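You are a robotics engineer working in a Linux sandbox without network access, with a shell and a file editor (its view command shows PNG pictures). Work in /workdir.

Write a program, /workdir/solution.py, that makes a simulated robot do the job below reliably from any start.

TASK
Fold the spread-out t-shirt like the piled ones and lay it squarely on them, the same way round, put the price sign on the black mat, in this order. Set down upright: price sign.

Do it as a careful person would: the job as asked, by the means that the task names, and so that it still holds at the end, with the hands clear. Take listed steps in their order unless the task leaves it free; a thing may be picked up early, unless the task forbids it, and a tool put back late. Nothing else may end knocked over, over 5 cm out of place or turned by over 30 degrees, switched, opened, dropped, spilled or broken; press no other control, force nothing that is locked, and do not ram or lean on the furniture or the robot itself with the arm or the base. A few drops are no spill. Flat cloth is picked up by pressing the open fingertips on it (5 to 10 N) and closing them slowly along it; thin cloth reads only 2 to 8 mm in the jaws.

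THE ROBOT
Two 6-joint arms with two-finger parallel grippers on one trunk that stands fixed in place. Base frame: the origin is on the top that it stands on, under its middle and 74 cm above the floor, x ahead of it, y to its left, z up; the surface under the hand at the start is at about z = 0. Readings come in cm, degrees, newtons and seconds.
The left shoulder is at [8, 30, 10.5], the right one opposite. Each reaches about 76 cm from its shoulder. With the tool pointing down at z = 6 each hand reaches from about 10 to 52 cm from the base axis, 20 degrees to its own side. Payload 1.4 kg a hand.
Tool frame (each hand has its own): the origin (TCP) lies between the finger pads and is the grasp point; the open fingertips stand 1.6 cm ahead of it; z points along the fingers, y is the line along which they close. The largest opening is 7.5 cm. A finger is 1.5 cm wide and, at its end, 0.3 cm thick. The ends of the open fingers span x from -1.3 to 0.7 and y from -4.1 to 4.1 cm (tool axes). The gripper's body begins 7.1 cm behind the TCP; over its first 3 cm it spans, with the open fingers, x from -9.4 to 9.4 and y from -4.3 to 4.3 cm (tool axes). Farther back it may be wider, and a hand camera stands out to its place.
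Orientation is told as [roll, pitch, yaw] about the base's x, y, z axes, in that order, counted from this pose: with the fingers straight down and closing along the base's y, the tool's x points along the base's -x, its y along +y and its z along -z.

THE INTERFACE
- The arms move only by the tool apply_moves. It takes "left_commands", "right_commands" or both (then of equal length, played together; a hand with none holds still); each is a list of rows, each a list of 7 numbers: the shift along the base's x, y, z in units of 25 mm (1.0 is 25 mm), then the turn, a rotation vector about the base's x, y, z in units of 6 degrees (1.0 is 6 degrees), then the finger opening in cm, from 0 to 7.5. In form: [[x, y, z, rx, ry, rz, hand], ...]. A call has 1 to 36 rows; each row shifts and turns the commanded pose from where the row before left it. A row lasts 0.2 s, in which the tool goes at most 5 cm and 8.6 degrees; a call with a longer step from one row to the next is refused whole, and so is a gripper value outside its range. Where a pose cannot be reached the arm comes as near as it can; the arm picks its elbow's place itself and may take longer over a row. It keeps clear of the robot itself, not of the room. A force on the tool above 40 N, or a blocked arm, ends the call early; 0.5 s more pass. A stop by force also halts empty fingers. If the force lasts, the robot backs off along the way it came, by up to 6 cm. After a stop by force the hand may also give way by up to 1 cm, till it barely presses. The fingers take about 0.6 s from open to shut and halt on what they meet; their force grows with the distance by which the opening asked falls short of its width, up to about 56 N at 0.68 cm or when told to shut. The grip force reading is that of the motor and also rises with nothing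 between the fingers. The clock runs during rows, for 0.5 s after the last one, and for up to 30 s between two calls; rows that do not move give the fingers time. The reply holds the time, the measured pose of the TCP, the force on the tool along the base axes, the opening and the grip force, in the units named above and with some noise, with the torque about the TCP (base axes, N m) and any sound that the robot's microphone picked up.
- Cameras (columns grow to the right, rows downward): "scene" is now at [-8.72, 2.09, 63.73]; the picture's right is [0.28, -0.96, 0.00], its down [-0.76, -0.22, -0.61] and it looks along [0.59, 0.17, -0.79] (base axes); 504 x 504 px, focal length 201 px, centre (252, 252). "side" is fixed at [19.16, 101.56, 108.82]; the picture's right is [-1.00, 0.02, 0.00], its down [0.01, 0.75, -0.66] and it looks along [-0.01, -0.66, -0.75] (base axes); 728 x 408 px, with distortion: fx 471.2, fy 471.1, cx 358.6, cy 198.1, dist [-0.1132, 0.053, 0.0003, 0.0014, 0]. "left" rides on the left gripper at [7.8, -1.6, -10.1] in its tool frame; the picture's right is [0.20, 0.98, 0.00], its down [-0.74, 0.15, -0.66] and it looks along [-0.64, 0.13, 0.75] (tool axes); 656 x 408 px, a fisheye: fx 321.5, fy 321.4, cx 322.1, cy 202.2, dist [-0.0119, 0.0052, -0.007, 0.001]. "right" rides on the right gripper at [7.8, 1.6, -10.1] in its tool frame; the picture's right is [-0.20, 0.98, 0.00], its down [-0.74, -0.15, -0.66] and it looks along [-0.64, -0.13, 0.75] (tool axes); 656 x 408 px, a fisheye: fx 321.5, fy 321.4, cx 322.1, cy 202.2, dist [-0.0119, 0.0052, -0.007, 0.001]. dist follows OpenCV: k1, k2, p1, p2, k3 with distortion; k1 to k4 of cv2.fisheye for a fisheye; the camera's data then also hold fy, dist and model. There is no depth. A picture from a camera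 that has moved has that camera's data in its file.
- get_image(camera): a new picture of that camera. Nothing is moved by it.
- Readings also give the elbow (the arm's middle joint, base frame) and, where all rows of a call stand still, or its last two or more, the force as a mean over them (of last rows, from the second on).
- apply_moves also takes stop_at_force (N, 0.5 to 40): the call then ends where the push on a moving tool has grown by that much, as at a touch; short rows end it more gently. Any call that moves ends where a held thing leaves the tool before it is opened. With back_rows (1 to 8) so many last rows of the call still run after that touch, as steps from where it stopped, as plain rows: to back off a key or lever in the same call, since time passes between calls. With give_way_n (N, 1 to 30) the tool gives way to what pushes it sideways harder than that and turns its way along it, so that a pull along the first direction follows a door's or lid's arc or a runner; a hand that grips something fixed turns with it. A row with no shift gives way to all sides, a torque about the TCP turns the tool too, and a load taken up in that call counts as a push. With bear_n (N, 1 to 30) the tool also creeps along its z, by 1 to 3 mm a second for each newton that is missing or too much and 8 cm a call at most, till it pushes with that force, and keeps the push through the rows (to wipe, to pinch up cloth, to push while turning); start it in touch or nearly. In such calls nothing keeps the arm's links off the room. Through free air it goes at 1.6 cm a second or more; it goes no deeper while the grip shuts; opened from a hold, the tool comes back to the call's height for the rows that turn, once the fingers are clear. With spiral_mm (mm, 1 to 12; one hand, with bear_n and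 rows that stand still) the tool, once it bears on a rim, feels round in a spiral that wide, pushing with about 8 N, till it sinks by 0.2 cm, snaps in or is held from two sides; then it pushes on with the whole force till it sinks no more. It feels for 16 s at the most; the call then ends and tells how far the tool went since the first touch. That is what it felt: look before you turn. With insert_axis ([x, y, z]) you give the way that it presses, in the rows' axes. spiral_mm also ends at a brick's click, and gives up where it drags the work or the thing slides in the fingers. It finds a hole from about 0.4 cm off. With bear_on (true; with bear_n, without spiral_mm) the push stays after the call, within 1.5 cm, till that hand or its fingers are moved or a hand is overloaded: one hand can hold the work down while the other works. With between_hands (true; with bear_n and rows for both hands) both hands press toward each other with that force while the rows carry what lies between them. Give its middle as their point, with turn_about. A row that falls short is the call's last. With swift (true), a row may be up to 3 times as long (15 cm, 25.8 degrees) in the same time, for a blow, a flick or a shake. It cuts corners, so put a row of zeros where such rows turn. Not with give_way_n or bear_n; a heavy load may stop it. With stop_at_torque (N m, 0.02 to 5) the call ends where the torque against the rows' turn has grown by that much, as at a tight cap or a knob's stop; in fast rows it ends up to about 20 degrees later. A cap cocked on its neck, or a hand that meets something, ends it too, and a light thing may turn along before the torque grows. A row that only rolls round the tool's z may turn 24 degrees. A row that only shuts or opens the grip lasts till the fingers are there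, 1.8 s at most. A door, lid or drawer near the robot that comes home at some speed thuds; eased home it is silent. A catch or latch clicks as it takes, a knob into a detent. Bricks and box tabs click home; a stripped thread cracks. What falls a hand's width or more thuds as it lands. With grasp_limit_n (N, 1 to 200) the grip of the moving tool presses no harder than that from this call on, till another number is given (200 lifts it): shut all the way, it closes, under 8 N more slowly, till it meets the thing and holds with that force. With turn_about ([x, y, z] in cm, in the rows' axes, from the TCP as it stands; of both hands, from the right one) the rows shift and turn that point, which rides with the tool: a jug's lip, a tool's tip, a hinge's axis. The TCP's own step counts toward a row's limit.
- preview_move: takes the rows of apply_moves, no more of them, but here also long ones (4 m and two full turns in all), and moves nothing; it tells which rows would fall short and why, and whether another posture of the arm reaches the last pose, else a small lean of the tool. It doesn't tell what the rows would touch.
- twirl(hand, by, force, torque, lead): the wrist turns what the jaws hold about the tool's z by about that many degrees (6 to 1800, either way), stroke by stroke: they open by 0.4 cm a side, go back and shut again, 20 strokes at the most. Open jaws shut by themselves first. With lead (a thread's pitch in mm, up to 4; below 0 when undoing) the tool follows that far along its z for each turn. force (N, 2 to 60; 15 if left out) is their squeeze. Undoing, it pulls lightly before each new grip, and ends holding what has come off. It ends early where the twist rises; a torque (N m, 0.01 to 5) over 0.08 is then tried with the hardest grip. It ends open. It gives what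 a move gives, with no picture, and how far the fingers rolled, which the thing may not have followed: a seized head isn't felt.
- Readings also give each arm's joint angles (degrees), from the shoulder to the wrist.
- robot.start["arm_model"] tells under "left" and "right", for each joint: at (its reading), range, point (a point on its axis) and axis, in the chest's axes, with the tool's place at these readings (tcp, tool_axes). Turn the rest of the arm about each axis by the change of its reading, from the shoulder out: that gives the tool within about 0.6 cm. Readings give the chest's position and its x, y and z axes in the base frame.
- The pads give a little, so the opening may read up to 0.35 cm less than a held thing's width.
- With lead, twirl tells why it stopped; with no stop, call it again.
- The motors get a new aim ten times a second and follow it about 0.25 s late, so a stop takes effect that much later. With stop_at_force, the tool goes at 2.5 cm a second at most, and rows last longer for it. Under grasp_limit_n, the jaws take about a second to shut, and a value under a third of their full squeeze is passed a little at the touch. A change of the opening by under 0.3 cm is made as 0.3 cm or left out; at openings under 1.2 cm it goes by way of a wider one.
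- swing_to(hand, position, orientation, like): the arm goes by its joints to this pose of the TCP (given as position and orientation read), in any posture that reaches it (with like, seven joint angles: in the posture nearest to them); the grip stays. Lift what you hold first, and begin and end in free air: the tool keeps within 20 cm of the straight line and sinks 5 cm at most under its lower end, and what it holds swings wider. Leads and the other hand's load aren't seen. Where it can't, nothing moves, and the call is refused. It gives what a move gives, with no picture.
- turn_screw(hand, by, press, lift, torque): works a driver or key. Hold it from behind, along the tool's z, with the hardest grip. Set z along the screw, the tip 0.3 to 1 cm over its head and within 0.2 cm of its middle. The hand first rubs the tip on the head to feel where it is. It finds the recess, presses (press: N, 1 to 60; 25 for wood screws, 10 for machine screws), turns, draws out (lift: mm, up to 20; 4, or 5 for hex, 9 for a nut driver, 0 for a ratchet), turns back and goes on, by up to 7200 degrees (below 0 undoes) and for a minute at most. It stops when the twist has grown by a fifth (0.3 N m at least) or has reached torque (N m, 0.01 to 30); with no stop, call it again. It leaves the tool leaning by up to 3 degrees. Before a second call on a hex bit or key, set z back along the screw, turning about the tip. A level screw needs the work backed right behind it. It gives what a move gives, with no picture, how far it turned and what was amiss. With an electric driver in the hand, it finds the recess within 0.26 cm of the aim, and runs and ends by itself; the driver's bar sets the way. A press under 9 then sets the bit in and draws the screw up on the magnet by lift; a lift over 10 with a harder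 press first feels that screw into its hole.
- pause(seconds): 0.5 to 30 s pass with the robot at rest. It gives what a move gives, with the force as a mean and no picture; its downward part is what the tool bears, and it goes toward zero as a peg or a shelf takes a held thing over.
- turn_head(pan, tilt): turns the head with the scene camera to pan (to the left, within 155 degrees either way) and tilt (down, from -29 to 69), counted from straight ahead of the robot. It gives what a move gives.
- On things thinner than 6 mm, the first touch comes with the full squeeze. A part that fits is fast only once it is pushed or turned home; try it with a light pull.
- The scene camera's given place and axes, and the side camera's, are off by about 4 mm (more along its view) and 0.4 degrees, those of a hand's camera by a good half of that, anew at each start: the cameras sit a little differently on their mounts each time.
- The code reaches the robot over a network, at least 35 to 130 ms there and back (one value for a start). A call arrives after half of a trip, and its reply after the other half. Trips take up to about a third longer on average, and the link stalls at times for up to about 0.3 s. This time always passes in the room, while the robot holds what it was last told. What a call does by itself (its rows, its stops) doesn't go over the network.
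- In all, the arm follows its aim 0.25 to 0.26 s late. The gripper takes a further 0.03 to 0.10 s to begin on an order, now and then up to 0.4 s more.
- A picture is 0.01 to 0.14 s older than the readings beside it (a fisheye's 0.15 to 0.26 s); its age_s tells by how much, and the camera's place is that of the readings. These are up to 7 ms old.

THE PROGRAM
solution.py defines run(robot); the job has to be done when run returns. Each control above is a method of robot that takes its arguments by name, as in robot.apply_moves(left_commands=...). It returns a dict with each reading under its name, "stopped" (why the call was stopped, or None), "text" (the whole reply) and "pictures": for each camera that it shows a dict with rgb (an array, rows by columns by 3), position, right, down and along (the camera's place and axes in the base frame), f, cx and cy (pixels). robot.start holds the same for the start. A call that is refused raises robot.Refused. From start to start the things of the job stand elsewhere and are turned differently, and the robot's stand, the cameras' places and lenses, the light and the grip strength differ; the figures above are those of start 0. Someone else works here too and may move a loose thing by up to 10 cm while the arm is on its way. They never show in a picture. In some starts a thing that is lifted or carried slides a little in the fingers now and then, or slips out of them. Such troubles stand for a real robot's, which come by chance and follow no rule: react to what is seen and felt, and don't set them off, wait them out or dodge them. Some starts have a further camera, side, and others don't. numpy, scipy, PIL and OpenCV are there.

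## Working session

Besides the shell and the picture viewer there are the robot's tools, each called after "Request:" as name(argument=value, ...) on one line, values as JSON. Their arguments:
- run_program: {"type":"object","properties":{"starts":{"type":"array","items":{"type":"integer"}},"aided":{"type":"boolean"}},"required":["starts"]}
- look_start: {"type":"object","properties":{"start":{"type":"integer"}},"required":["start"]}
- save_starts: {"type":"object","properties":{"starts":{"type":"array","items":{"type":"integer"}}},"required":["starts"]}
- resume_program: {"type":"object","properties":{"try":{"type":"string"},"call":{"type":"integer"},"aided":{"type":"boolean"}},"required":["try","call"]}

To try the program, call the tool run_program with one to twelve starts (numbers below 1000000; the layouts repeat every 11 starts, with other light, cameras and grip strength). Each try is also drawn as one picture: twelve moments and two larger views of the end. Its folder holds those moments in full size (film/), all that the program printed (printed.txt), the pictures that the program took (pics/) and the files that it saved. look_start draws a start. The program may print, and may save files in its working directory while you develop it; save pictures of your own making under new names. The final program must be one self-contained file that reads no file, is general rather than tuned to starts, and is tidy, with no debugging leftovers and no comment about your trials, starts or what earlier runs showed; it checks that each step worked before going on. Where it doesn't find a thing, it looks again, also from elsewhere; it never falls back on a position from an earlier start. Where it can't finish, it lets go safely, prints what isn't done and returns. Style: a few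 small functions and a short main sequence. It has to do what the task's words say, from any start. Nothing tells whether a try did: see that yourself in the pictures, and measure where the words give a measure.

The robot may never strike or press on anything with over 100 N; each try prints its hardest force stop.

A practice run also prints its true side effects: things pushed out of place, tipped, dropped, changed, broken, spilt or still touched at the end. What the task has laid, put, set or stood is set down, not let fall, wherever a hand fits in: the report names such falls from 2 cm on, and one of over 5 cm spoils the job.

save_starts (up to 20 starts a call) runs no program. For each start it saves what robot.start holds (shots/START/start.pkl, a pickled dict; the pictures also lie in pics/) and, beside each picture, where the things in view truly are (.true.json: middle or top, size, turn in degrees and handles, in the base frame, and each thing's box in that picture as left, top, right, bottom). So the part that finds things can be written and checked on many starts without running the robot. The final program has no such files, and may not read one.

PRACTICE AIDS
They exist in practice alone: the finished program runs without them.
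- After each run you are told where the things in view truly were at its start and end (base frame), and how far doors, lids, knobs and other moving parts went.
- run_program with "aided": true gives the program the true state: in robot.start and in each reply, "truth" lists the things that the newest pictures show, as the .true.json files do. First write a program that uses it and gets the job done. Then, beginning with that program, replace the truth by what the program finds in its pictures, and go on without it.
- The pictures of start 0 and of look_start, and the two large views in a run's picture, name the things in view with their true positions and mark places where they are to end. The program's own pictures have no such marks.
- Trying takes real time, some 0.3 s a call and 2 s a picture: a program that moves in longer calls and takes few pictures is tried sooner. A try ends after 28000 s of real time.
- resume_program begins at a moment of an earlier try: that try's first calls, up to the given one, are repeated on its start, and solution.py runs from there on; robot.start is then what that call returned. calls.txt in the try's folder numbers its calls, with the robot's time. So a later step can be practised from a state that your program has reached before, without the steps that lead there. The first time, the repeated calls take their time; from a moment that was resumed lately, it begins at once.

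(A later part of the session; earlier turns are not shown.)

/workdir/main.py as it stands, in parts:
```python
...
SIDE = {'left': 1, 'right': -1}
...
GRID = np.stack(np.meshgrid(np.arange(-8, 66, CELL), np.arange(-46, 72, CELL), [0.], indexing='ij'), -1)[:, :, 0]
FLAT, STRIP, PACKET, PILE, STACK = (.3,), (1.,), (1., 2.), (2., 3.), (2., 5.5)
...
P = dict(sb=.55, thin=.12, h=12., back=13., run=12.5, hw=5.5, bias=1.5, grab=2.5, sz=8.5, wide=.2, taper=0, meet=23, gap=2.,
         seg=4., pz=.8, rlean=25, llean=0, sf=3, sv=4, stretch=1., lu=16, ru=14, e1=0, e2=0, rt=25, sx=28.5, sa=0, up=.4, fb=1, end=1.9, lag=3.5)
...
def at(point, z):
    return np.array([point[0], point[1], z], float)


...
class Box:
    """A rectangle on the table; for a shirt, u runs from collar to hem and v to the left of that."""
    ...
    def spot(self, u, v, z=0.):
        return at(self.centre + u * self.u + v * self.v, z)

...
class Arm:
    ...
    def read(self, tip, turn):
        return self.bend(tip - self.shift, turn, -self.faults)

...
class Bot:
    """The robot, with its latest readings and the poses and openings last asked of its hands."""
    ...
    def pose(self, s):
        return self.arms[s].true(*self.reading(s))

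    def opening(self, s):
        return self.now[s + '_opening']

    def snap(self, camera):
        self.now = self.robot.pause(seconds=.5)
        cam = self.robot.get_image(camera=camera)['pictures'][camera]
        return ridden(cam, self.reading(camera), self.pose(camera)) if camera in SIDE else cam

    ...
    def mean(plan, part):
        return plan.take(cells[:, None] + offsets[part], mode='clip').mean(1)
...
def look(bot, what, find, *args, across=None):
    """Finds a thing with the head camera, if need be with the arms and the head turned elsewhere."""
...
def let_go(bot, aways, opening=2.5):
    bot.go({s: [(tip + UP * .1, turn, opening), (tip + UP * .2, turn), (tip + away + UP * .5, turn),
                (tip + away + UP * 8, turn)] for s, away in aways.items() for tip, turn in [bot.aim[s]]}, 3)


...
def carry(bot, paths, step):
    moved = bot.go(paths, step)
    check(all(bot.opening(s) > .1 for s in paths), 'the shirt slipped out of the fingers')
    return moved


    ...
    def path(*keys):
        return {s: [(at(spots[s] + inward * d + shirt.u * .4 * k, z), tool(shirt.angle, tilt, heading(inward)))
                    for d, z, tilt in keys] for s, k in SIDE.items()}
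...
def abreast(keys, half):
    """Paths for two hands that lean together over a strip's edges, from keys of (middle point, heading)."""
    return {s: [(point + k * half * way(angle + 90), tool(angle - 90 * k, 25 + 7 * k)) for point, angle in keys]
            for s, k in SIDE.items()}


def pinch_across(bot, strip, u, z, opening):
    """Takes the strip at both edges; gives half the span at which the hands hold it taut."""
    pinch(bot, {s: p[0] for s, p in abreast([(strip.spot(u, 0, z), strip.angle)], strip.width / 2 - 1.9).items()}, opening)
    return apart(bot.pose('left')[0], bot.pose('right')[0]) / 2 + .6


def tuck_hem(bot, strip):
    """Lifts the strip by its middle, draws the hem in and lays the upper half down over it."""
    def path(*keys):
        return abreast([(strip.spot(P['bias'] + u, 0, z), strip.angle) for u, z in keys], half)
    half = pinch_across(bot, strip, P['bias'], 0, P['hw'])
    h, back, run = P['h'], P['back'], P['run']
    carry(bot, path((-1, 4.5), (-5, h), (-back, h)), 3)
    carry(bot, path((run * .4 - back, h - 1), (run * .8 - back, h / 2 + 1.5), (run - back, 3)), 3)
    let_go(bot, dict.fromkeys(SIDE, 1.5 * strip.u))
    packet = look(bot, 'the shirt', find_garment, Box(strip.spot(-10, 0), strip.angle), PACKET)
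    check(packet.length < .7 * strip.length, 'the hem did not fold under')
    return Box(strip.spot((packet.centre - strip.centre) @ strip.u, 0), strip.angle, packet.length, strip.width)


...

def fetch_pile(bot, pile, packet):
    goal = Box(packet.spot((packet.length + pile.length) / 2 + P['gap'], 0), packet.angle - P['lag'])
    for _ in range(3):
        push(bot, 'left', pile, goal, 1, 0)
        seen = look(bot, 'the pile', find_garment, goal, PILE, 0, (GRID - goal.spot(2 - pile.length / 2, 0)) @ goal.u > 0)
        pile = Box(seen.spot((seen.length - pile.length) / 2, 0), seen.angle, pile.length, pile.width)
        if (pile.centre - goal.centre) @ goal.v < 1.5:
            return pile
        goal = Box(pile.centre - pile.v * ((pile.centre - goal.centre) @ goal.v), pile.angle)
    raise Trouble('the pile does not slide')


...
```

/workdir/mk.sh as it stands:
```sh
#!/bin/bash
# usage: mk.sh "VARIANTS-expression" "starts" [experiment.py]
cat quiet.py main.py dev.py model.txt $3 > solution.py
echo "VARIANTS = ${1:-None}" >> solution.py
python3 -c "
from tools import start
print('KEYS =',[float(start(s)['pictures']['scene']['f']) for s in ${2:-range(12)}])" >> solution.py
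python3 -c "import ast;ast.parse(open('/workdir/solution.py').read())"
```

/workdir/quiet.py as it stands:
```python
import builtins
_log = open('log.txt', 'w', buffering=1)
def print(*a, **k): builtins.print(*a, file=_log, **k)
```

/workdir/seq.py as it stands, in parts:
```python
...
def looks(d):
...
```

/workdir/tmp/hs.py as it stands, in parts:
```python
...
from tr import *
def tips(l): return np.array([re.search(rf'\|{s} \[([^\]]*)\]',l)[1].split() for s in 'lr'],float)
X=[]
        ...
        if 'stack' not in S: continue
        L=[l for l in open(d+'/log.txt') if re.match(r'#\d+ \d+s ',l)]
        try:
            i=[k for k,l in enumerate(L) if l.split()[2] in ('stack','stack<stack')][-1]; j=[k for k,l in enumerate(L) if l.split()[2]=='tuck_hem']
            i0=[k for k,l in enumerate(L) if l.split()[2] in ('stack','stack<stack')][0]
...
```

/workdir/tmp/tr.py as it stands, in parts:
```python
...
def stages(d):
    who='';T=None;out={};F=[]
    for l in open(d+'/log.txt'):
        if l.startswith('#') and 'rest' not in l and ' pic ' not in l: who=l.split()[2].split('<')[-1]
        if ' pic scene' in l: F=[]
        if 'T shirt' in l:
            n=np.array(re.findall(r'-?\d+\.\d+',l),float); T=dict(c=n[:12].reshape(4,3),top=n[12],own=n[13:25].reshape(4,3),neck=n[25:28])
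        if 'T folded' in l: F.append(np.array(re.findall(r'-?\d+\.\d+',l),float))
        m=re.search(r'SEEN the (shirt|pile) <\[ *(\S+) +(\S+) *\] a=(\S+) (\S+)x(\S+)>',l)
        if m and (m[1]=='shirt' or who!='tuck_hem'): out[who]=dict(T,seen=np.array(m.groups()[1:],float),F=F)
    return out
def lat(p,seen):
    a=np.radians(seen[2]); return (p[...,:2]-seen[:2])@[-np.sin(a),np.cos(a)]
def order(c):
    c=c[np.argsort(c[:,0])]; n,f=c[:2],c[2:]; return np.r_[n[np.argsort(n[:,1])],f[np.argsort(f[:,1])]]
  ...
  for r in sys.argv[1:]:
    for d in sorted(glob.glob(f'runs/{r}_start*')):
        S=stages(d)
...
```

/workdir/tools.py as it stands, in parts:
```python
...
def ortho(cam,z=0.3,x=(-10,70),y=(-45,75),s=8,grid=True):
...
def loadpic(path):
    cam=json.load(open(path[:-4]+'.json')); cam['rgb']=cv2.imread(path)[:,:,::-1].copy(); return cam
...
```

```bash
cd /workdir; cat seq.py | head -40; cat tools.py | head -60; cat > tmp/pk.py <<'E'
import sys; sys.path.insert(0,'.'); sys.path.insert(0,'tmp')
from tools import *
import seq
from tr import *
G={}; exec(open('main.py').read(),G); Box=G['Box']; GRID=G['GRID']
def tips(l): return np.array([re.search(rf'\|{s} \[([^\]]*)\]',l)[1].split() for s in 'lr'],float)
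R=[]
for r in sys.argv[1:]:
    for d in sorted(glob.glob(f'runs/{r}_start*')):
        S=stages(d)
        if 'stack' not in S: continue
        LL=seq.looks(d); cam=loadpic([p for p,x in LL if x=='tuck_hem'][0])
        L=[l for l in open(d+'/log.txt') if re.match(r'#\d+ \d+s ',l)]
        I=[k for k,l in enumerate(L) if l.split()[2] in ('stack','stack<stack')]
        p,e=tips(L[I[0]-1]),tips(L[I[-1]])
        st=S['bring']['seen']; pl=S['fetch_pile']['seen']; K=S['tuck_hem']; Z=S['stack']
        strip=Box(st[:2],st[2],st[3],st[4])
        pts=min((GRID[q] for q in G['cloths'](cam,G['PACKET'])),key=lambda q:G['apart'](q.mean(0),(20,10)))
        u,v=(pts-strip.centre)@strip.u,(pts-strip.centre)@strip.v
        near=np.percentile(u,.05)
        prof=np.array([np.percentile(v[abs(u-near-c)<.6],[0,100]) for c in (3,4,5,6,8,10,12,14,16,18,20)])
        kc=lat(order(K['c']),st); zc=lat(order(Z['c']),pl)
        print(d[5:].replace('start','').ljust(7),'mid',prof.mean(1),'w %.1f'%np.ptp(prof[1]),'| truth near %.1f neck %.1f far %.1f'%(kc[:2].mean(),lat(K['neck'],st),kc[2:].mean()),'own %.1f'%lat(K['own'][2:],st).mean(), 'hands %.1f'%lat(p.mean(0),st))
        yaw=lambda t:-np.degrees(np.arctan2(t[0,0]-t[1,0],t[0,1]-t[1,1]))
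        c0=strip.spot(near+4,prof[:4].mean())
        R.append([1,lat(c0,pl),yaw(e)-yaw(p),lat(e.mean(0),pl)-lat(p.mean(0),pl),zc[:2].mean(),lat(Z['neck'],pl),zc[2:].mean(),lat(e.mean(0),pl),lat(strip.spot(0,prof[-3:].mean()),pl)])
R=np.array(R); np.save('tmp/pk.npy',R)
for k in 4,5,6:
    w=np.linalg.lstsq(R[:,:4],R[:,k],rcond=None)[0]; print(np.round(w,2).tolist(),'mean %.2f sd %.2f res %.2f'%(R[:,k].mean(),R[:,k].std(),(R[:,:4]@w-R[:,k]).std()))
E
python3 tmp/pk.py 033 034 035
```

```text
"""seq.py RUN starts first last z scale [x0 x1 y0 y1]: ortho of each scene picture in which cloth was looked for"""
import sys,glob,re
from tools import *
def looks(d):
    ps=[p for p in sorted(glob.glob(f'{d}/pics/*scene.png')) if not p.split('/')[-1].startswith('000')]
    out=[];k=-1;who=''
    for l in open(d+'/log.txt'):
        if 'rest<' in l: who=l.split()[2].split('<')[-1] if False else who
        if l.startswith('#') and 'pic scene' in l: k+=1
        elif l.startswith('#') and 'rest' not in l and 'pic' not in l and 'turn_head' not in l: who=l.split()[2].split('<')[-1]
        if 'SEEN the' in l and 'sign' not in l: out.append((ps[k],who))
    return out
if __name__=='__main__':
    run=sys.argv[1]; starts=eval(sys.argv[2]); sel=eval(sys.argv[3]); z=float(sys.argv[4]); S=float(sys.argv[5]); box=eval(sys.argv[6]) if len(sys.argv)>6 else (2,62,-18,42)
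    rows=[]
    for s in starts:
        L=looks(f'runs/{run}_start{s}')
        L=[l for l in L if l[1] in sel] if isinstance(sel[0],str) else [L[i] for i in sel if -len(L)<=i<len(L)]
        row=[]
        for p,who in L:
            im=ortho(loadpic(p),z=z,x=box[:2],y=box[2:],s=S,grid=False); cv2.putText(im,f'{s} {who}',(3,14),0,.45,(0,255,255),1); row.append(im)
        rows.append(row)
    if len(sys.argv)>7:
        n=int(sys.argv[7]); al=sum(rows,[]); rows=[al[i:i+n] for i in range(0,len(al),n)]
    n=max(map(len,rows)); blank=next(r for r in rows if r)[0]*0
    cv2.imwrite('tmp/z.png',np.vstack([np.hstack(r+[blank]*(n-len(r))) for r in rows if r]))
import numpy as np, cv2, pickle, json
def project(cam, P):
    P=np.asarray(P,float)
    d=P-np.asarray(cam['position'],float)
    x=d@np.asarray(cam['right']); y=d@np.asarray(cam['down']); z=d@np.asarray(cam['along'])
    fy=cam.get('fy',cam['f'])
    if cam.get('model')=='fisheye':
        r=np.hypot(x,y); t=np.arctan2(r,z); k=cam['dist']
        td=t*(1+k[0]*t**2+k[1]*t**4+k[2]*t**6+k[3]*t**8); s=td/np.maximum(r,1e-9)
        u,v=x*s,y*s; ok=t<1.25
    else:
        ok=z>1; z=np.maximum(z,1); u,v=x/z,y/z
        if 'dist' in cam:
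            k1,k2,p1,p2,k3=cam['dist']; r2=u*u+v*v; g=1+k1*r2+k2*r2**2+k3*r2**3
            u,v=u*g+2*p1*u*v+p2*(r2+2*u*u), v*g+p1*(r2+2*v*v)+2*p2*u*v
    return np.stack([np.where(ok,cam['cx']+cam['f']*u,-1e4),np.where(ok,cam['cy']+fy*v,-1e4)],-1)
def ortho(cam,z=0.3,x=(-10,70),y=(-45,75),s=8,grid=True):
    xs=x[1]-(np.arange(int((x[1]-x[0])*s))+.5)/s; ys=y[1]-(np.arange(int((y[1]-y[0])*s))+.5)/s
    X,Y=np.meshgrid(xs,ys,indexing='ij')
    uv=project(cam,np.stack([X,Y,np.full_like(X,z)],-1)).astype(np.float32)-0.5
    im=cv2.remap(cam['rgb'],uv[...,0],uv[...,1],cv2.INTER_CUBIC)[:,:,::-1].copy()
    if grid:
        for gx in range(int(np.ceil(x[0]/10))*10,int(x[1]),10):
            for gy in range(int(np.ceil(y[0]/10))*10,int(y[1]),10):
                p=(int((y[1]-gy)*s),int((x[1]-gx)*s)); cv2.drawMarker(im,p,(255,255,0),cv2.MARKER_CROSS,7)
                if gx==int(np.ceil(x[0]/10))*10: cv2.putText(im,str(gy),(p[0]+3,p[1]-3),0,.4,(255,255,0))
                if gy==int(np.ceil(y[0]/10))*10: cv2.putText(im,str(gx),(p[0]-22,p[1]-3),0,.4,(255,255,0))
    return im
def loadpic(path):
    cam=json.load(open(path[:-4]+'.json')); cam['rgb']=cv2.imread(path)[:,:,::-1].copy(); return cam
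def start(i): return pickle.load(open(f'/workdir/shots/{i}/start.pkl','rb'))
033_0   mid [0.2 0.1 0.2 0.2 0.2 0.1 0.1 0.3 0.6 1.  0.6] w 18.0 | truth near -0.4 neck 0.1 far 1.5 own 0.1 hands 0.7
033_1   mid [ 0.3  0.2  0.3  0.1  0.  -0.  -0.2 -0.7 -0.9 -0.8 -1.1] w 18.8 | truth near -0.1 neck -0.1 far -1.8 own -0.9 hands -1.1
033_10  mid [-0.   0.  -0.1 -0.  -0.1  0.  -0.1 -0.2 -0.4 -0.2 -0.3] w 17.6 | truth near -0.1 neck 0.4 far -0.6 own 0.1 hands -0.2
033_11  mid [1.  0.9 0.8 0.7 0.6 0.4 0.5 0.4 0.3 0.5 0.6] w 18.7 | truth near 1.2 neck 1.4 far 1.0 own 1.3 hands 0.5
033_2   mid [0.2 0.4 0.4 0.4 0.3 0.4 0.4 0.3 0.4 0.3 0.2] w 17.5 | truth near 1.0 neck 0.5 far 1.4 own 2.5 hands 0.5
033_3   mid [ 0.4  0.3  0.3  0.2  0.1 -0.1 -0.3 -0.3 -0.1 -0.2 -0.2] w 18.0 | truth near 1.3 neck 0.3 far -0.3 own 1.1 hands -0.2
033_4   mid [0.4 0.3 0.2 0.1 0.1 0.1 0.  0.2 0.2 0.2 0. ] w 18.2 | truth near 0.6 neck 0.5 far -0.3 own 0.0 hands 0.4
033_5   mid [ 0.9  0.9  0.8  0.7  0.4  0.2  0.1 -0.3 -0.2 -0.1  0.3] w 17.3 | truth near 0.9 neck 0.9 far 0.4 own 1.4 hands -0.2
033_6   mid [-0.3 -0.2 -0.2 -0.1 -0.  -0.1 -0.1 -0.1 -0.1 -0.1 -0.1] w 19.5 | truth near -0.5 neck -1.5 far -0.8 own -1.2 hands 0.1
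033_8   mid [ 0.5  0.5  0.4  0.3  0.1 -0.1 -0.  -0.2 -0.2 -0.4 -0.4] w 17.0 | truth near 0.6 neck 0.7 far -0.6 own -0.3 hands -0.4
033_9   mid [ 0.5  0.6  0.6  0.5  0.2 -0.1 -0.3  0.  -0.   0.3 -0.3] w 18.3 | truth near 0.0 neck 0.5 far -0.4 own 0.6 hands 0.1
034_12  mid [ 0.2  0.1  0.  -0.2 -0.2 -0.3 -0.3  0.2  0.3  0.5  0.2] w 17.5 | truth near 1.3 neck 0.0 far 1.6 own 0.7 hands 0.6
034_14  mid [ 0.5  0.4  0.4  0.3  0.2  0.2  0.1 -0.2 -0.1 -0.2 -0.2] w 17.3 | truth near 0.2 neck 0.3 far -0.3 own 1.6 hands -0.1
034_15  mid [ 0.6  0.5  0.5  0.4  0.5  0.4  0.3 -0.2 -0.3 -0.2 -0.4] w 18.3 | truth near 0.8 neck 0.5 far 0.4 own -0.2 hands -0.4
034_17  mid [-0.5 -0.5 -0.6 -0.6 -0.7 -0.7 -0.4 -0.2  0.   0.3  0.1] w 17.3 | truth near -0.2 neck -0.0 far 1.1 own 1.0 hands 0.4
034_20  mid [0.2 0.2 0.2 0.3 0.1 0.  0.1 0.2 0.4 0.6 0.6] w 19.0 | truth near 0.4 neck -0.1 far -0.1 own -0.9 hands 0.5
034_21  mid [ 1.   0.9  0.9  0.8  0.3  0.3  0.1 -1.2 -1.4 -1.5 -1.1] w 19.0 | truth near 1.2 neck 0.3 far -1.7 own -0.5 hands -1.2
034_22  mid [0.3 0.3 0.2 0.1 0.2 0.1 0.1 0.3 0.3 0.3 0.3] w 18.3 | truth near 0.4 neck 0.8 far 1.4 own -0.1 hands 0.4
034_7   mid [0.6 0.6 0.7 0.6 0.5 0.5 0.4 0.2 0.2 0.3 0.4] w 18.3 | truth near 0.2 neck 0.3 far -0.9 own -0.7 hands 0.5
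035_13  mid [ 0.8  0.9  0.9  0.7  0.5  0.3  0.2  0.  -0.1 -0.1 -0.2] w 18.3 | truth near 1.1 neck 1.2 far -0.4 own 1.2 hands 0.3
035_16  mid [ 0.8  0.8  0.7  0.6  0.4  0.2  0.   0.1 -0.3 -0.1  0.1] w 17.5 | truth near 1.8 neck 2.4 far 1.5 own 1.8 hands 0.2
035_19  mid [ 0.8  0.7  0.6  0.6  0.3  0.3  0.2  0.2  0.3  0.5 -0.1] w 17.3 | truth near 1.3 neck 0.3 far 0.9 own 1.6 hands -0.0
035_23  mid [0.4 0.3 0.5 0.4 0.4 0.4 0.5 0.3 0.3 0.5 0.3] w 18.0 | truth near -1.2 neck 0.9 far -0.4 own 0.5 hands 0.1
035_24  mid [ 0.9  0.9  0.9  0.7  0.5  0.4  0.3  0.2  0.1  0.1 -0.1] w 17.0 | truth near 1.1 neck 0.9 far -0.1 own -0.3 hands 0.2
035_25  mid [0.8 0.8 0.8 0.7 0.5 0.4 0.5 0.8 0.9 0.9 1. ] w 17.6 | truth near 1.1 neck 1.0 far 1.6 own 1.8 hands 0.1
035_26  mid [ 0.7  0.6  0.6  0.5  0.2 -0.  -0.  -0.1 -0.4 -0.3 -0.4] w 17.2 | truth near 0.8 neck 1.8 far -0.3 own 0.3 hands -0.0
035_27  mid [ 0.5  0.5  0.5  0.5  0.4  0.4  0.3 -0.3 -0.4 -0.6 -0.5] w 17.0 | truth near -0.3 neck 1.5 far 0.1 own 1.0 hands 0.2
035_28  mid [ 0.2  0.2  0.3  0.3  0.  -0.1 -0.1  0.1  0.1  0.2  0.1] w 18.1 | truth near 0.0 neck -0.6 far 0.0 own 1.8 hands 0.1
035_29  mid [0.5 0.5 0.4 0.4 0.2 0.1 0.4 0.4 0.5 0.5 0.5] w 16.5 | truth near 0.4 neck 0.5 far 0.6 own 1.4 hands -0.1
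035_30  mid [ 0.6  0.6  0.4  0.3  0.1 -0.1 -0.2 -0.1  0.1  0.1 -0.1] w 17.5 | truth near 0.9 neck 0.1 far -0.3 own -0.0 hands 0.1
035_4   mid [ 0.4  0.5  0.4  0.4  0.3  0.2  0.1  0.1  0.   0.1 -0.3] w 17.3 | truth near 0.7 neck 0.8 far -0.2 own 0.7 hands 0.2
[0.35, 0.68, -0.38, 0.3] mean -0.38 sd 1.13 res 0.84
[0.47, 0.95, -0.41, 0.83] mean -0.36 sd 1.32 res 0.96
[-0.38, -0.2, -0.01, -0.43] mean -0.41 sd 0.60 res 0.59
```

```bash
cd /workdir; cat > tmp/pk2.py <<'E'
import sys; sys.path.insert(0,'.'); sys.path.insert(0,'tmp')
from tools import *
import seq
from tr import *
from scipy import ndimage
G={}; exec(open('main.py').read(),G); Box=G['Box']; GRID=G['GRID']
def tips(l): return np.array([re.search(rf'\|{s} \[([^\]]*)\]',l)[1].split() for s in 'lr'],float)
def logo(cam,z,box):
    r,b,l=G['tints'](cam,z); u,v=(GRID-box.centre)@box.u,(GRID-box.centre)@box.v
    m=(abs(u)<4)&(abs(v)<5.5); w=np.clip(np.nan_to_num(l)-np.median(l[m])-.5,0,1)*m
    lab,n=ndimage.label(ndimage.binary_opening(w>.2,np.ones((5,5)))); k=np.argmax(np.bincount(lab.ravel())[1:])+1
    return GRID[lab==k].mean(0)
R=[]
for r in sys.argv[1:]:
    for d in sorted(glob.glob(f'runs/{r}_start*')):
        S=stages(d)
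        if 'stack' not in S: continue
        LL=seq.looks(d); pic=lambda w,i=0: loadpic([p for p,x in LL if x==w][i])
        L=[l for l in open(d+'/log.txt') if re.match(r'#\d+ \d+s ',l)]
        I=[k for k,l in enumerate(L) if l.split()[2] in ('stack','stack<stack')]
        e=tips(L[I[-1]]); k=I[0]-1; p=tips(L[k])
        while float(re.findall(r' g(\S+)',L[k])[0])<3 : k-=1
        try: p0=tips(L[k])
        except TypeError: continue
        st=S['bring']['seen']; pl=S['fetch_pile']['seen']; K=S['tuck_hem']; Z=S['stack']
        a=logo(pic('bring',-1),.9,Box((st[0]-12,st[1]),0)); b=logo(pic('tuck_hem'),2,Box((K['seen'][0]-2,st[1]),0)); c=logo(pic('fetch_pile',-1),4.2,Box((pl[0]-2,pl[1]),0)); z=logo(pic('stack'),6.3,Box((pl[0]-2,pl[1]),0))
        yaw=lambda t:-np.degrees(np.arctan2(t[0,0]-t[1,0],t[0,1]-t[1,1]))
        row=[1,lat(b,pl),yaw(p0),yaw(p),yaw(e),lat(p.mean(0),pl),lat(e.mean(0),pl),lat(z,pl)]
        print(d[5:].replace('start','').ljust(7),'strip %.1f pile %.1f'%(lat(a,st),lat(c,pl)),np.array(row[1:]),'dx %.1f'%(z-c)[0])
        R.append(row)
R=np.array(R); print(R.mean(0),R.std(0))
for cols in [0,1,2,3,4,5,6],[0,1,3,4,5,6],[0,1,2,4,5,6],[0,1,4],[0,4],[0,1]:
    w=np.linalg.lstsq(R[:,cols],R[:,-1],rcond=None)[0]; print(cols,np.round(w,2).tolist(),'res %.2f'%((R[:,cols]@w-R[:,-1]).std()))
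E
python3 tmp/pk2.py 033 034 035
```

```text
033_0   strip 0.3 pile -0.3 [ 1.2 -0.8 -3.3  0.4  0.6  0.1 -0.3] dx -0.2
033_1   strip 0.4 pile -0.3 [  2.5  -9.8 -10.1  -4.6   1.6  -0.4  -0.3] dx 1.4
033_10  strip 0.1 pile -0.2 [ 2.2 -4.6 -5.3 -2.5  1.5  0.  -0.4] dx 0.6
033_11  strip 0.7 pile -0.3 [ 2.5 -4.  -6.2  2.1  1.1 -0.1 -0.8] dx 0.6
033_2   strip -0.4 pile -0.3 [ 0.4 -2.8 -5.2 -2.5  0.7  0.3 -0.6] dx 1.1
033_3   strip 0.0 pile -0.3 [ 0.4 -2.4 -3.9 -1.7  0.1 -0.1 -0. ] dx 0.7
033_4   strip 0.1 pile -0.2 [ 1.8 -2.  -4.1  1.3  1.2 -0.1  0.1] dx 0.7
033_5   strip 0.2 pile -0.3 [  1.1  -8.1 -11.8  -6.8   0.7  -0.2  -0.8] dx 1.0
033_6   strip -0.2 pile -0.3 [ 0.7 -2.2 -3.6  1.1  0.4 -0.1 -0.9] dx 1.4
033_8   strip 0.5 pile -0.2 [ 2.2 -5.5 -9.1 -2.2  1.5 -0.   0.1] dx 0.6
033_9   strip 0.2 pile -0.4 [ 1.1 -3.1 -5.3  0.8  0.6 -0.2 -0.3] dx 1.2
034_12  strip 0.0 pile -0.2 [ 1.9  0.4 -1.3  0.4  1.4 -0.2  0.2] dx 0.5
034_14  strip 0.1 pile -0.4 [ 1.3 -5.8 -7.7 -3.2  0.9 -0.  -0.7] dx 0.3
034_15  strip 0.1 pile -0.3 [ 1.4 -6.6 -8.1 -3.2  1.   0.1 -0.2] dx -0.3
034_17  strip 0.4 pile -0.2 [1.8 2.5 0.9 2.3 1.1 0.2 0.3] dx 0.1
034_20  strip 0.2 pile -0.3 [ 1.2 -0.  -3.2  1.9  0.7 -0.  -0.3] dx -0.3
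034_21  strip 0.5 pile -0.3 [  1.8 -12.3 -13.4  -7.7   1.5  -0.1   0.3] dx 1.2
034_22  strip 0.6 pile -0.3 [ 1.4 -1.5 -2.1  0.4  0.5  0.1  1. ] dx 0.1
034_7   strip 0.3 pile -0.3 [ 1.8 -5.1 -7.2 -1.2  1.3  0.   0.1] dx 0.1
035_13  strip 0.1 pile -0.3 [-0.1 -3.5 -6.9 -8.1 -0.1  0.2  0.8] dx 1.0
035_16  strip 0.7 pile -0.3 [ 1.3 -4.7 -5.7  0.9  0.6  0.  -0.3] dx 0.2
035_19  strip -0.0 pile -0.4 [ 0.4 -1.4 -4.5 -2.7  0.2 -0.1 -0.3] dx 0.1
035_23  strip 0.7 pile -0.3 [ 0.6 -3.7 -3.5 -4.5 -0.3 -0.2  1. ] dx 1.2
035_24  strip 0.4 pile -0.4 [-0.1 -3.7 -6.5 -5.2 -0.5 -0.1  0.6] dx 0.5
035_25  strip 0.4 pile -0.3 [ 0.5 -5.2 -9.5 -6.2 -0.1  0.1  0.2] dx -0.3
035_26  strip 1.1 pile -0.3 [ 1.3 -4.7 -6.  -2.8  0.4 -0.3  0.6] dx -0.4
035_27  strip 0.2 pile -0.3 [ 0.5 -4.9 -6.5 -4.6  0.2 -0.1 -0. ] dx -0.0
035_28  strip -0.0 pile -0.3 [-0.4 -4.2 -6.4 -4.3 -0.1 -0.1 -0.9] dx 0.9
035_29  strip 0.6 pile -0.4 [ 0.2 -2.8 -4.5 -0.  -0.6 -0.3 -0.1] dx 0.6
035_30  strip -0.0 pile -0.4 [ 0.1 -4.2 -6.9 -2.3  0.2 -0.1 -1.5] dx -0.1
035_4   strip 0.3 pile -0.4 [-0.1 -4.6 -5.6 -2.3 -0.3 -0.4 -0.3] dx -1.3
[ 1.   1.1 -3.9 -5.9 -2.2  0.6 -0.1 -0.1] [0.  0.8 2.8 2.9 2.9 0.6 0.2 0.6]
[0, 1, 2, 3, 4, 5, 6] [0.0, 0.94, -0.03, 0.19, -0.2, -0.92, 0.71] res 0.38
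[0, 1, 3, 4, 5, 6] [-0.05, 0.97, 0.16, -0.2, -0.93, 0.63] res 0.38
[0, 1, 2, 4, 5, 6] [-0.45, 1.05, 0.13, -0.17, -1.04, 0.51] res 0.42
[0, 1, 4] [-0.34, 0.1, -0.05] res 0.56
[0, 4] [-0.21, -0.04] res 0.56
[0, 1] [-0.18, 0.05] res 0.57
```

```bash
cd /workdir; cp main.py tmp/main_035.py; grep CAL runs/035_start28/log.txt; grep SEEN runs/035_start28/log.txt; grep SEEN runs/035_start13/log.txt; grep -n "^#12[0-3] " runs/035_start28/log.txt | cut -c1-100; ls runs/035_start13/pics | head -5; ls runs/035_start28/pics | head -5;  cat model.txt | cut -c1-200
```

```text
  CAL left [ 1.9 -2.7  0.7  0.3 -1.8] [0.5 0.2 0.1] 0.8920664206642066
  CAL right [ 0.4  0.4  3.  -0.7  0.8] [ 1.6 -0.6 -0.1] 0.9716929776810016
  SEEN the shirt (array([34.9,  5. ,  0. ]), array([[40.2, 40.1, 40. , ..., 51.1, 51.3, 51.4],        [40.1, 40. , 39
  SEEN the upright sign <[  1.5 -17.5] a=60.0 0.0x0.0>
  SEEN the shirt or the pile (<[35.3  4.9] a=1.4 44.4x32.8>, <[43.8 52.7] a=1.7 22.4x17.6>)
  SEEN the shirt <[31.7  7.8] a=60.4 44.1x32.9>
  SEEN the shirt <[31.2  7.8] a=60.1 44.1x25.8>
  SEEN the shirt <[33.2  6.7] a=62.0 44.0x17.9>
  SEEN the shirt <[29.3 10.2] a=-3.0 44.1x17.3>
  SEEN the shirt <[21.1 10.7] a=-2.5 23.9x18.5>
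  SEEN the pile <[43.8 52.7] a=1.7 22.4x17.6>
  SEEN the pile <[47.6  9.7] a=-2.4 21.7x17.4>
  SEEN the pile <[44.9  8.5] a=-0.0 16.8x18.5>
  SEEN the pile <[48.2 24.8] a=-24.9 23.3x18.6>
  SEEN the pile <[43.9 52.1] a=-22.5 23.6x17.5>
  SEEN the black mat <[21.  47.4] a=90.0 0.0x0.0>
  SEEN the upright sign <[  1.5 -17.5] a=60.0 0.0x0.0>
  SEEN the upright sign <[19.8  8.8] a=120.0 0.0x0.0>
  SEEN the upright sign <[20.2 47.2] a=90.0 0.0x0.0>
  SEEN the shirt (array([32.7,  7.6,  0. ]), array([[40.9, 40.8, 40.7, ..., 47.9, 48. , 48.1],        [40.8, 40.7, 40
  SEEN the upright sign <[ 10.8 -14. ] a=120.0 0.0x0.0>
  SEEN the upright sign <[10.2 55.8] a=81.0 0.0x0.0>
  SEEN the shirt or the pile (<[33.1  7.6] a=2.9 43.9x32.6>, <[44.  52.1] a=1.9 22.2x17.3>)
  SEEN the shirt <[32.   7.9] a=60.2 43.4x32.5>
  SEEN the shirt <[31.1  7.9] a=59.5 43.4x25.7>
  SEEN the shirt <[33.3  6.8] a=58.8 42.8x17.8>
  SEEN the shirt <[29.5 10.4] a=-2.1 42.8x17.5>
  SEEN the shirt <[20.9 11. ] a=-6.4 23.0x18.4>
  SEEN the pile <[44. 52.] a=1.7 22.3x17.4>
  SEEN the pile <[46.9 10. ] a=-2.4 21.4x17.3>
  SEEN the pile <[47.1 10. ] a=-5.5 23.6x18.8>
  SEEN the pile <[47.2 24.6] a=-3.4 23.3x19.3>
  SEEN the pile <[43.  52.1] a=-0.0 22.5x18.8>
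  SEEN the black mat <[21.2 46.5] a=90.0 0.0x0.0>
  SEEN the upright sign <[10.2 55.8] a=81.0 0.0x0.0>
  SEEN the upright sign <[21.  47.2] a=90.0 0.0x0.0>
139:#122 pic scene
143:#123 224s pinch<pinch_across<stack |l [30.7 17.3 11.5] k-2 t30 F[5 1 2] g7.49 |r [29.1  2.7 11.3
000_left.json
000_left.png
000_right.json
000_right.png
000_scene.json
000_left.json
000_left.png
000_right.json
000_right.png
000_scene.json
MODEL = {'left': {'at': [0.51, 25.2, 0.0, 76.09, 79.43, 89.42, 0.72], 'range': [[-148.0, 173.0], [-88.0, 118.0], [0.0, 0.0], [2.0, 175.0], [-88.0, 88.0], [2.0, 178.0], [-118.0, 118.0]], 'point': [[6.0
```

```bash
cd /workdir; cat > x5.py <<'E'

STATE = {13: ([3.7, -1.9, .3, 0, -.6], [.5, -.5, .5], [-.5, -.4, -1, .1, .7], [.2, -.9, .4], (29.5, 10.4, -2.1, 17.5), (20.9, 11, 23), (46.9, 10, -2.4, 21.4), (22.3, 17.4)),
         28: ([1.9, -2.7, .7, .3, -1.8], [.5, .2, .1], [.4, .4, 3, -.7, .8], [1.6, -.6, -.1], (29.3, 10.2, -3, 17.3), (21.1, 10.7, 23.9), (47.6, 9.7, -2.4, 21.7), (22.4, 17.6))}


def restore(robot):
    bot = Bot(robot)
    lf, ls, rf, rs, st, pk, se, size = STATE[13 if abs(robot.start['time_s'] - 295.8) < 3 else 28]
    for s, f, d in ('left', lf, ls), ('right', rf, rs):
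        bot.arms[s].faults, bot.arms[s].shift = np.array(f, float), np.array(d, float)
        bot.aim[s] = bot.pose(s)
        bot.grip[s] = min(7.5, bot.opening(s))
    strip = Box(st[:2], st[2], 0, st[3])
    packet = Box(strip.spot((at(pk, 0) - strip.centre) @ strip.u, 0), strip.angle, pk[2], strip.width)
    seen = Box(se[:2], se[2], se[3])
    return bot, packet, Box(seen.spot((seen.length - size[0]) / 2, 0), seen.angle, *size)


def experiment(robot):
    bot, packet, pile = restore(robot)
    u = packet.length / 2 - P['grab']
    half = pinch_across(bot, packet, u, 1.5, 4.5)
    start, end = packet.spot(u, 0), pile.spot(pile.length / 2 - P['end'], 0)
    bot.snap('scene')
    for share, z in (0, 4.5), (0, 8.5), (.2, 8.5), (.4, 8.5), (.55, 8.25), (.7, 8), (.85, 7.25), (1, 6.5):
        carry(bot, abreast([(at(start + (end - start) * share, z), pile.angle)], half), 2)
        bot.snap('scene')
        bot.snap('right')
    let_go(bot, dict.fromkeys(SIDE, 1.5 * pile.u))
    look(bot, 'the pile', find_garment, pile, STACK)
E
./mk.sh "[dict(wide=.1)]" "[13]" x5.py
```

```text
(no output)
```

Request:
resume_program(try="035_start13", call=139, aided=true)

```text
start 13: the program ran to its end; ended at 360 s after 53 calls; force stops 0; side effects: tee pile was pushed out of place; picture: runs/036_start13/film.png
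truly, at the start (base frame, cm): red t-shirt middle [31.8, 7.8, 0.2], its own corners (two of the hem, then the upper outer ends) [[55.8, -7.6, 0.2], [54.0, 25.6, 0.2], [19.0, 32.4, 0.3], [21.6, -18.0, 0.3]], the middle of its top edge [11.5, 6.7, 0.2], 100% lying open; price sign middle [10.7, -14.0, 3.0], turned -60.0 degrees; black mat top [21.0, 47.0, 0.2], turned 90.0 degrees; folded red t-shirt middle [44.2, 52.2, 3.1], turned 91.0 degrees; folded red t-shirt middle [43.1, 52.9, 1.0], turned 89.0 degrees
truly, at the end (base frame, cm): red t-shirt middle [48.1, 9.8, 5.7], its own corners (two of the hem, then the upper outer ends) [[49.7, 6.1, 4.3], [38.8, 14.8, 4.9], [41.9, 6.9, 4.6], [43.0, 13.9, 6.1]], the middle of its top edge [35.9, 11.6, 4.3], 28% lying open; price sign middle [10.0, 56.4, 3.0], turned 80.0 degrees; black mat top [21.0, 47.0, 0.2], turned 90.0 degrees
```

```bash
cd /workdir; grep -E "T shirt|experiment \|" runs/036_start13/log.txt | sed 's/T shirt.*own/own/' | cut -c1-200; ls runs/036_start13/pics | grep png
```

```text
#1 301s pinch<pinch_across<experiment |l [29.8 17.5 12.2] k-0 t31 F[4 2 2] g7.47 |r [29.4  3.1 12.3] k0 t17 F[-6 -7 -4] g2.52
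#2 302s pinch<pinch_across<experiment |l [29.4 17.5  5.7] k-0 t32 F[0 0 2] g4.48 |r [29.4  3.3  6. ] k0 t17 F[0 1 3] g4.51
#3 304s pinch<pinch_across<experiment |l [30.5 17.2  2.4] k0 t32 F[0 2 3] g4.48 |r [29.9  3.9  2.5] k-0 t18 F[0 0 3] g4.51
#4 307s pinch<pinch_across<experiment |l [30.6 16.9  1.9] k1 t33 F[-1  2  8] g4.48 |r [30.   4.   1.7] k-0 t18 F[1 0 8] g4.51
#5 320s pinch<pinch_across<experiment |l [31.  16.4  2. ] k2 t34 F[-2  1  6] g0.63 |r [30.3  4.8  1.7] k-1 t20 F[1 1 7] g0.70
#6 321s pinch<pinch_across<experiment |l [31.  16.4  2. ] k2 t34 F[-1  1  6] g0.63 |r [30.3  4.8  1.7] k-1 t20 F[0 1 7] g0.70
    own [[32.6, 6.3, 0.2], [32.2, 13.9, 0.1], [17.9, 8.1, 0.5], [21.5, 15.9, 0.1]] neck [11.9, 12.9, 0.2]
#9 323s experiment |l [30.  16.5  3.8] k1 t34 F[ 0  2 -2] g0.63 |r [29.8  4.4  3.2] k0 t18 F[-2 -4 -2] g0.67
    own [[32.5, 5.8, 0.2], [32.1, 14.2, 0.2], [17.7, 8.0, 0.5], [21.4, 15.9, 0.1]] neck [11.7, 12.9, 0.3]
#14 327s experiment |l [29.9 16.5  7.8] k0 t34 F[ 1  1 -4] g0.63 |r [29.8  4.3  6.5] k1 t17 F[ 0 -1 -3] g0.67
    own [[33.4, 6.1, 0.3], [32.6, 14.2, 0.2], [18.1, 8.1, 0.5], [21.5, 15.9, 0.1]] neck [12.0, 13.0, 0.3]
#19 331s experiment |l [34.8 16.1  8.3] k1 t33 F[-6 -1 -3] g0.63 |r [34.7  4.1  7.7] k-0 t18 F[-7 -6 -3] g0.67
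    own [[34.0, 6.8, 1.2], [34.4, 13.9, 0.2], [23.1, 7.5, 0.5], [25.3, 15.1, 0.1]] neck [17.0, 12.3, 0.3]
#24 334s experiment |l [40.  16.1  8.4] k1 t33 F[-6 -1 -2] g0.63 |r [39.7  4.1  7.9] k-0 t18 F[-8 -6 -3] g0.67
    own [[34.9, 6.7, 3.7], [34.5, 13.8, 0.2], [28.3, 7.2, 0.5], [29.1, 14.5, 1.4]] neck [22.3, 11.8, 0.2]
#29 338s experiment |l [43.8 15.9  8.3] k1 t33 F[-7 -1 -2] g0.63 |r [43.5  3.8  7.8] k-2 t20 F[-10  -7  -3] g0.67
    own [[38.3, 6.1, 4.3], [34.5, 14.2, 0.2], [32.5, 7.0, 1.9], [32.2, 14.2, 3.6]] neck [27.1, 11.7, 0.4]
#34 341s experiment |l [47.9 15.9  8.2] k2 t33 F[-7 -1 -2] g0.63 |r [46.8  3.4  7.6] k-5 t24 F[-9 -5 -3] g0.67
    own [[41.8, 6.1, 4.3], [33.7, 15.8, 1.8], [34.6, 7.3, 4.0], [35.6, 14.3, 5.8]] neck [31.1, 12.6, 0.2]
#39 345s experiment |l [51.6 15.8  7.5] k1 t33 F[-11   0  -3] g0.63 |r [50.6  3.5  6.7] k-9 t28 F[2 3 2] g0.67
    own [[45.6, 6.2, 4.3], [35.4, 15.5, 4.7], [38.0, 7.4, 4.7], [39.5, 14.4, 6.1]] neck [33.6, 12.4, 2.2]
#44 348s experiment |l [55.  15.7  7. ] k4 t33 F[-4 -1  0] g0.63 |r [54.4  3.6  6.8] k-14 t34 F[-1  1  4] g0.67
    own [[49.6, 6.1, 4.3], [38.8, 14.8, 4.9], [41.9, 7.0, 4.6], [43.0, 13.9, 6.1]] neck [35.8, 11.7, 4.3]
#49 353s let_go<experiment |l [56.8 15.5 13.2] k11 t38 F[-2  0 -4] g2.52 |r [56.8  3.6 12.8] k-21 t43 F[8 6 3] g2.48
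    own [[49.7, 6.1, 4.3], [38.8, 14.8, 4.9], [41.9, 6.9, 4.6], [43.0, 13.9, 6.1]] neck [35.9, 11.6, 4.3]
171_scene.png
180_scene.png
183_scene.png
185_right.png
188_scene.png
190_right.png
193_scene.png
195_right.png
198_scene.png
200_right.png
203_scene.png
205_right.png
208_scene.png
210_right.png
213_scene.png
215_right.png
218_scene.png
220_right.png
225_scene.png
```

```bash
cd /workdir; cat > tmp/sm.py <<'E'
import sys; sys.path.insert(0,'.'); sys.path.insert(0,'tmp')
from tools import *
import seq
G={}; exec(open('main.py').read(),G); GRID=G['GRID']
cols=[]
for d,w,i in eval(sys.argv[1]):
    cam=loadpic([p for p,x in seq.looks('runs/'+d) if x==w][i])
    t=G['tints'](cam,5.5); sc=np.nan_to_num(t[:2].sum(0))
    im=ortho(cam,z=5.5,x=(-8,66),y=(-46,72),s=4,grid=False)
    g=cv2.applyColorMap(np.uint8(np.clip(sc[::-1,::-1]/1.5,0,1)*255),cv2.COLORMAP_JET)
    m=np.zeros_like(g)
    for q in G['cloths'](cam,G['STACK']): m[G['filled_out'](q)[::-1,::-1]]=120; m[q[::-1,::-1]]=255
    cols.append(np.vstack([x[:150,:330] for x in (im,g,m)]))
cv2.imwrite('tmp/z.png',np.hstack(cols))
E
python3 tmp/sm.py "[('035_start28','stack',0),('035_start28','return_pile',0),('035_start28','return_pile',1)]"
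```

```text
(no output)
```

View /workdir/tmp/z.png

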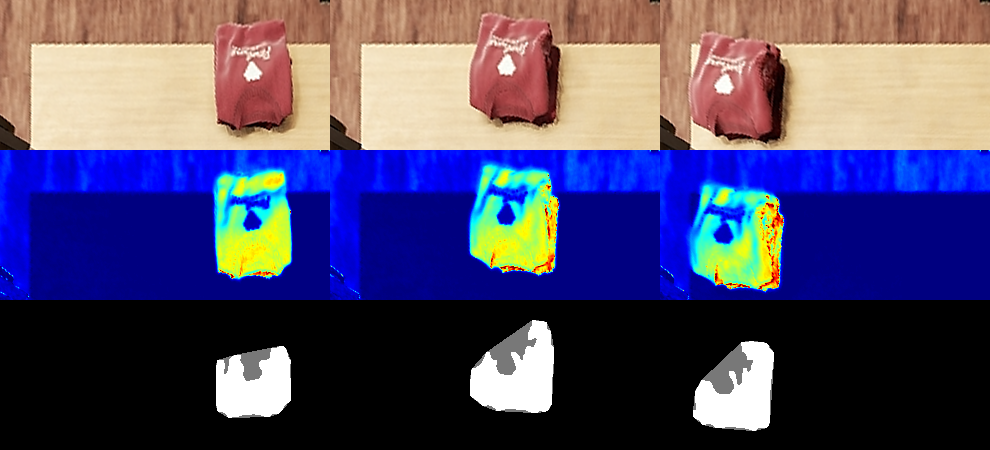

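```bash
cd /workdir; cat > tmp/sm2.py <<'E'
import sys; sys.path.insert(0,'.'); sys.path.insert(0,'tmp')
from tools import *
import seq
from tr import *
from scipy import ndimage
G={}; exec(open('main.py').read(),G); GRID=G['GRID']; Box=G['Box']
np.set_printoptions(precision=2)
for r in sys.argv[1:]:
    for d in sorted(glob.glob(f'runs/{r}_start*')):
        S=stages(d)
        if 'return_pile' not in S: continue
        cam=loadpic([p for p,x in seq.looks(d) if x=='return_pile'][-1])
        c=order(S['return_pile']['c'])[:,:2]; mid=c.mean(0); c=mid+(c-mid)*.85
        m=cv2.fillConvexPoly(np.zeros(GRID.shape[:2],'u1'),cv2.convexHull(np.int32((c-GRID[0,0,:2])[:,::-1]/.25)),1)>0
        t=np.array([ndimage.median_filter(np.nan_to_num(x),3) for x in G['tints'](cam,6.)])
        m&=(abs(GRID[...,1]-mid[1])>5.5)
        fl=(GRID[...,0]>62)&(abs(GRID[...,1]-20)<45)
        f=lambda x:'sh %.2f %.2f fl %.2f %.2f'%(*np.percentile(x[m],[2,20]),*np.percentile(x[fl],[50,99]))
        print(d[5:].replace('start','').ljust(7),'red',f(t[0]),'| blue',f(t[1]),'| sum',f(t[0]+t[1]))
E
python3 tmp/sm2.py 033 034 035
```

```text
033_0   red sh 0.03 0.36 fl 0.13 0.37 | blue sh 0.17 0.25 fl 0.06 0.27 | sum sh 0.20 0.61 fl 0.16 0.44
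033_1   red sh 0.27 0.37 fl 0.11 0.36 | blue sh 0.21 0.26 fl 0.07 0.25 | sum sh 0.50 0.63 fl 0.19 0.42
033_10  red sh 0.23 0.35 fl 0.07 0.33 | blue sh 0.24 0.25 fl 0.07 0.22 | sum sh 0.47 0.60 fl 0.15 0.38
033_11  red sh -0.06 0.01 fl 0.07 0.34 | blue sh 0.14 0.20 fl 0.10 0.24 | sum sh 0.14 0.18 fl 0.17 0.42
033_2   red sh 0.16 0.31 fl 0.11 0.36 | blue sh 0.13 0.18 fl -0.00 0.21 | sum sh 0.30 0.49 fl 0.11 0.34
033_3   red sh 0.01 0.37 fl 0.10 0.36 | blue sh 0.14 0.26 fl 0.09 0.30 | sum sh 0.20 0.64 fl 0.20 0.44
033_4   red sh 0.18 0.34 fl 0.27 0.36 | blue sh -0.04 0.30 fl 0.08 0.20 | sum sh 0.18 0.64 fl 0.35 0.46
033_5   red sh 0.07 0.27 fl 0.14 0.42 | blue sh 0.10 0.19 fl 0.02 0.21 | sum sh 0.16 0.45 fl 0.16 0.41
033_6   red sh 0.24 0.38 fl 0.15 0.40 | blue sh 0.18 0.22 fl 0.03 0.23 | sum sh 0.45 0.61 fl 0.18 0.43
033_8   red sh 0.33 0.46 fl 0.37 0.48 | blue sh 0.17 0.19 fl -0.03 0.03 | sum sh 0.51 0.65 fl 0.33 0.43
033_9   red sh 0.16 0.38 fl 0.12 0.37 | blue sh 0.17 0.26 fl 0.06 0.28 | sum sh 0.34 0.65 fl 0.17 0.48
034_12  red sh -0.01 0.22 fl 0.05 0.33 | blue sh 0.05 0.16 fl 0.08 0.26 | sum sh 0.06 0.34 fl 0.16 0.39
034_14  red sh 0.26 0.35 fl 0.08 0.36 | blue sh 0.26 0.27 fl 0.08 0.26 | sum sh 0.51 0.62 fl 0.17 0.42
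034_15  red sh -0.07 0.28 fl 0.04 0.30 | blue sh 0.20 0.28 fl 0.11 0.24 | sum sh 0.14 0.56 fl 0.17 0.41
034_17  red sh 0.24 0.38 fl 0.08 0.33 | blue sh 0.16 0.26 fl 0.09 0.25 | sum sh 0.39 0.64 fl 0.17 0.39
034_20  red sh 0.22 0.43 fl 0.11 0.39 | blue sh 0.14 0.23 fl 0.04 0.19 | sum sh 0.43 0.66 fl 0.17 0.44
034_21  red sh 0.26 0.40 fl 0.10 0.36 | blue sh 0.28 0.30 fl 0.11 0.27 | sum sh 0.54 0.69 fl 0.22 0.47
034_22  red sh -0.07 0.01 fl 0.06 0.31 | blue sh 0.14 0.18 fl 0.06 0.19 | sum sh 0.10 0.16 fl 0.14 0.36
034_7   red sh -0.02 0.21 fl 0.11 0.41 | blue sh 0.07 0.17 fl 0.03 0.26 | sum sh 0.12 0.39 fl 0.13 0.48
035_13  red sh 0.01 0.27 fl 0.10 0.38 | blue sh 0.12 0.23 fl 0.06 0.25 | sum sh 0.13 0.50 fl 0.18 0.43
035_16  red sh -0.03 0.10 fl 0.09 0.33 | blue sh 0.10 0.15 fl 0.04 0.18 | sum sh 0.11 0.23 fl 0.14 0.37
035_19  red sh -0.02 0.26 fl 0.10 0.37 | blue sh 0.15 0.23 fl 0.06 0.23 | sum sh 0.14 0.50 fl 0.16 0.41
035_23  red sh -0.02 0.31 fl 0.11 0.36 | blue sh 0.15 0.23 fl 0.07 0.23 | sum sh 0.16 0.56 fl 0.19 0.42
035_24  red sh 0.26 0.36 fl 0.04 0.34 | blue sh 0.25 0.29 fl 0.14 0.27 | sum sh 0.55 0.65 fl 0.19 0.44
035_25  red sh 0.29 0.40 fl 0.10 0.36 | blue sh 0.23 0.25 fl 0.05 0.23 | sum sh 0.53 0.65 fl 0.15 0.39
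035_26  red sh 0.28 0.40 fl 0.13 0.37 | blue sh 0.23 0.27 fl 0.08 0.29 | sum sh 0.54 0.67 fl 0.21 0.43
035_27  red sh 0.01 0.23 fl 0.16 0.39 | blue sh 0.08 0.17 fl -0.01 0.18 | sum sh 0.11 0.39 fl 0.14 0.37
035_28  red sh 0.02 0.38 fl 0.10 0.36 | blue sh 0.06 0.16 fl -0.02 0.17 | sum sh 0.09 0.54 fl 0.09 0.32
035_29  red sh 0.14 0.41 fl 0.10 0.40 | blue sh 0.20 0.23 fl 0.07 0.25 | sum sh 0.36 0.65 fl 0.18 0.46
035_30  red sh 0.25 0.38 fl 0.10 0.35 | blue sh 0.23 0.26 fl 0.07 0.25 | sum sh 0.48 0.65 fl 0.16 0.39
035_4   red sh -0.08 0.20 fl 0.09 0.35 | blue sh 0.14 0.25 fl 0.11 0.32 | sum sh 0.13 0.46 fl 0.19 0.45
```

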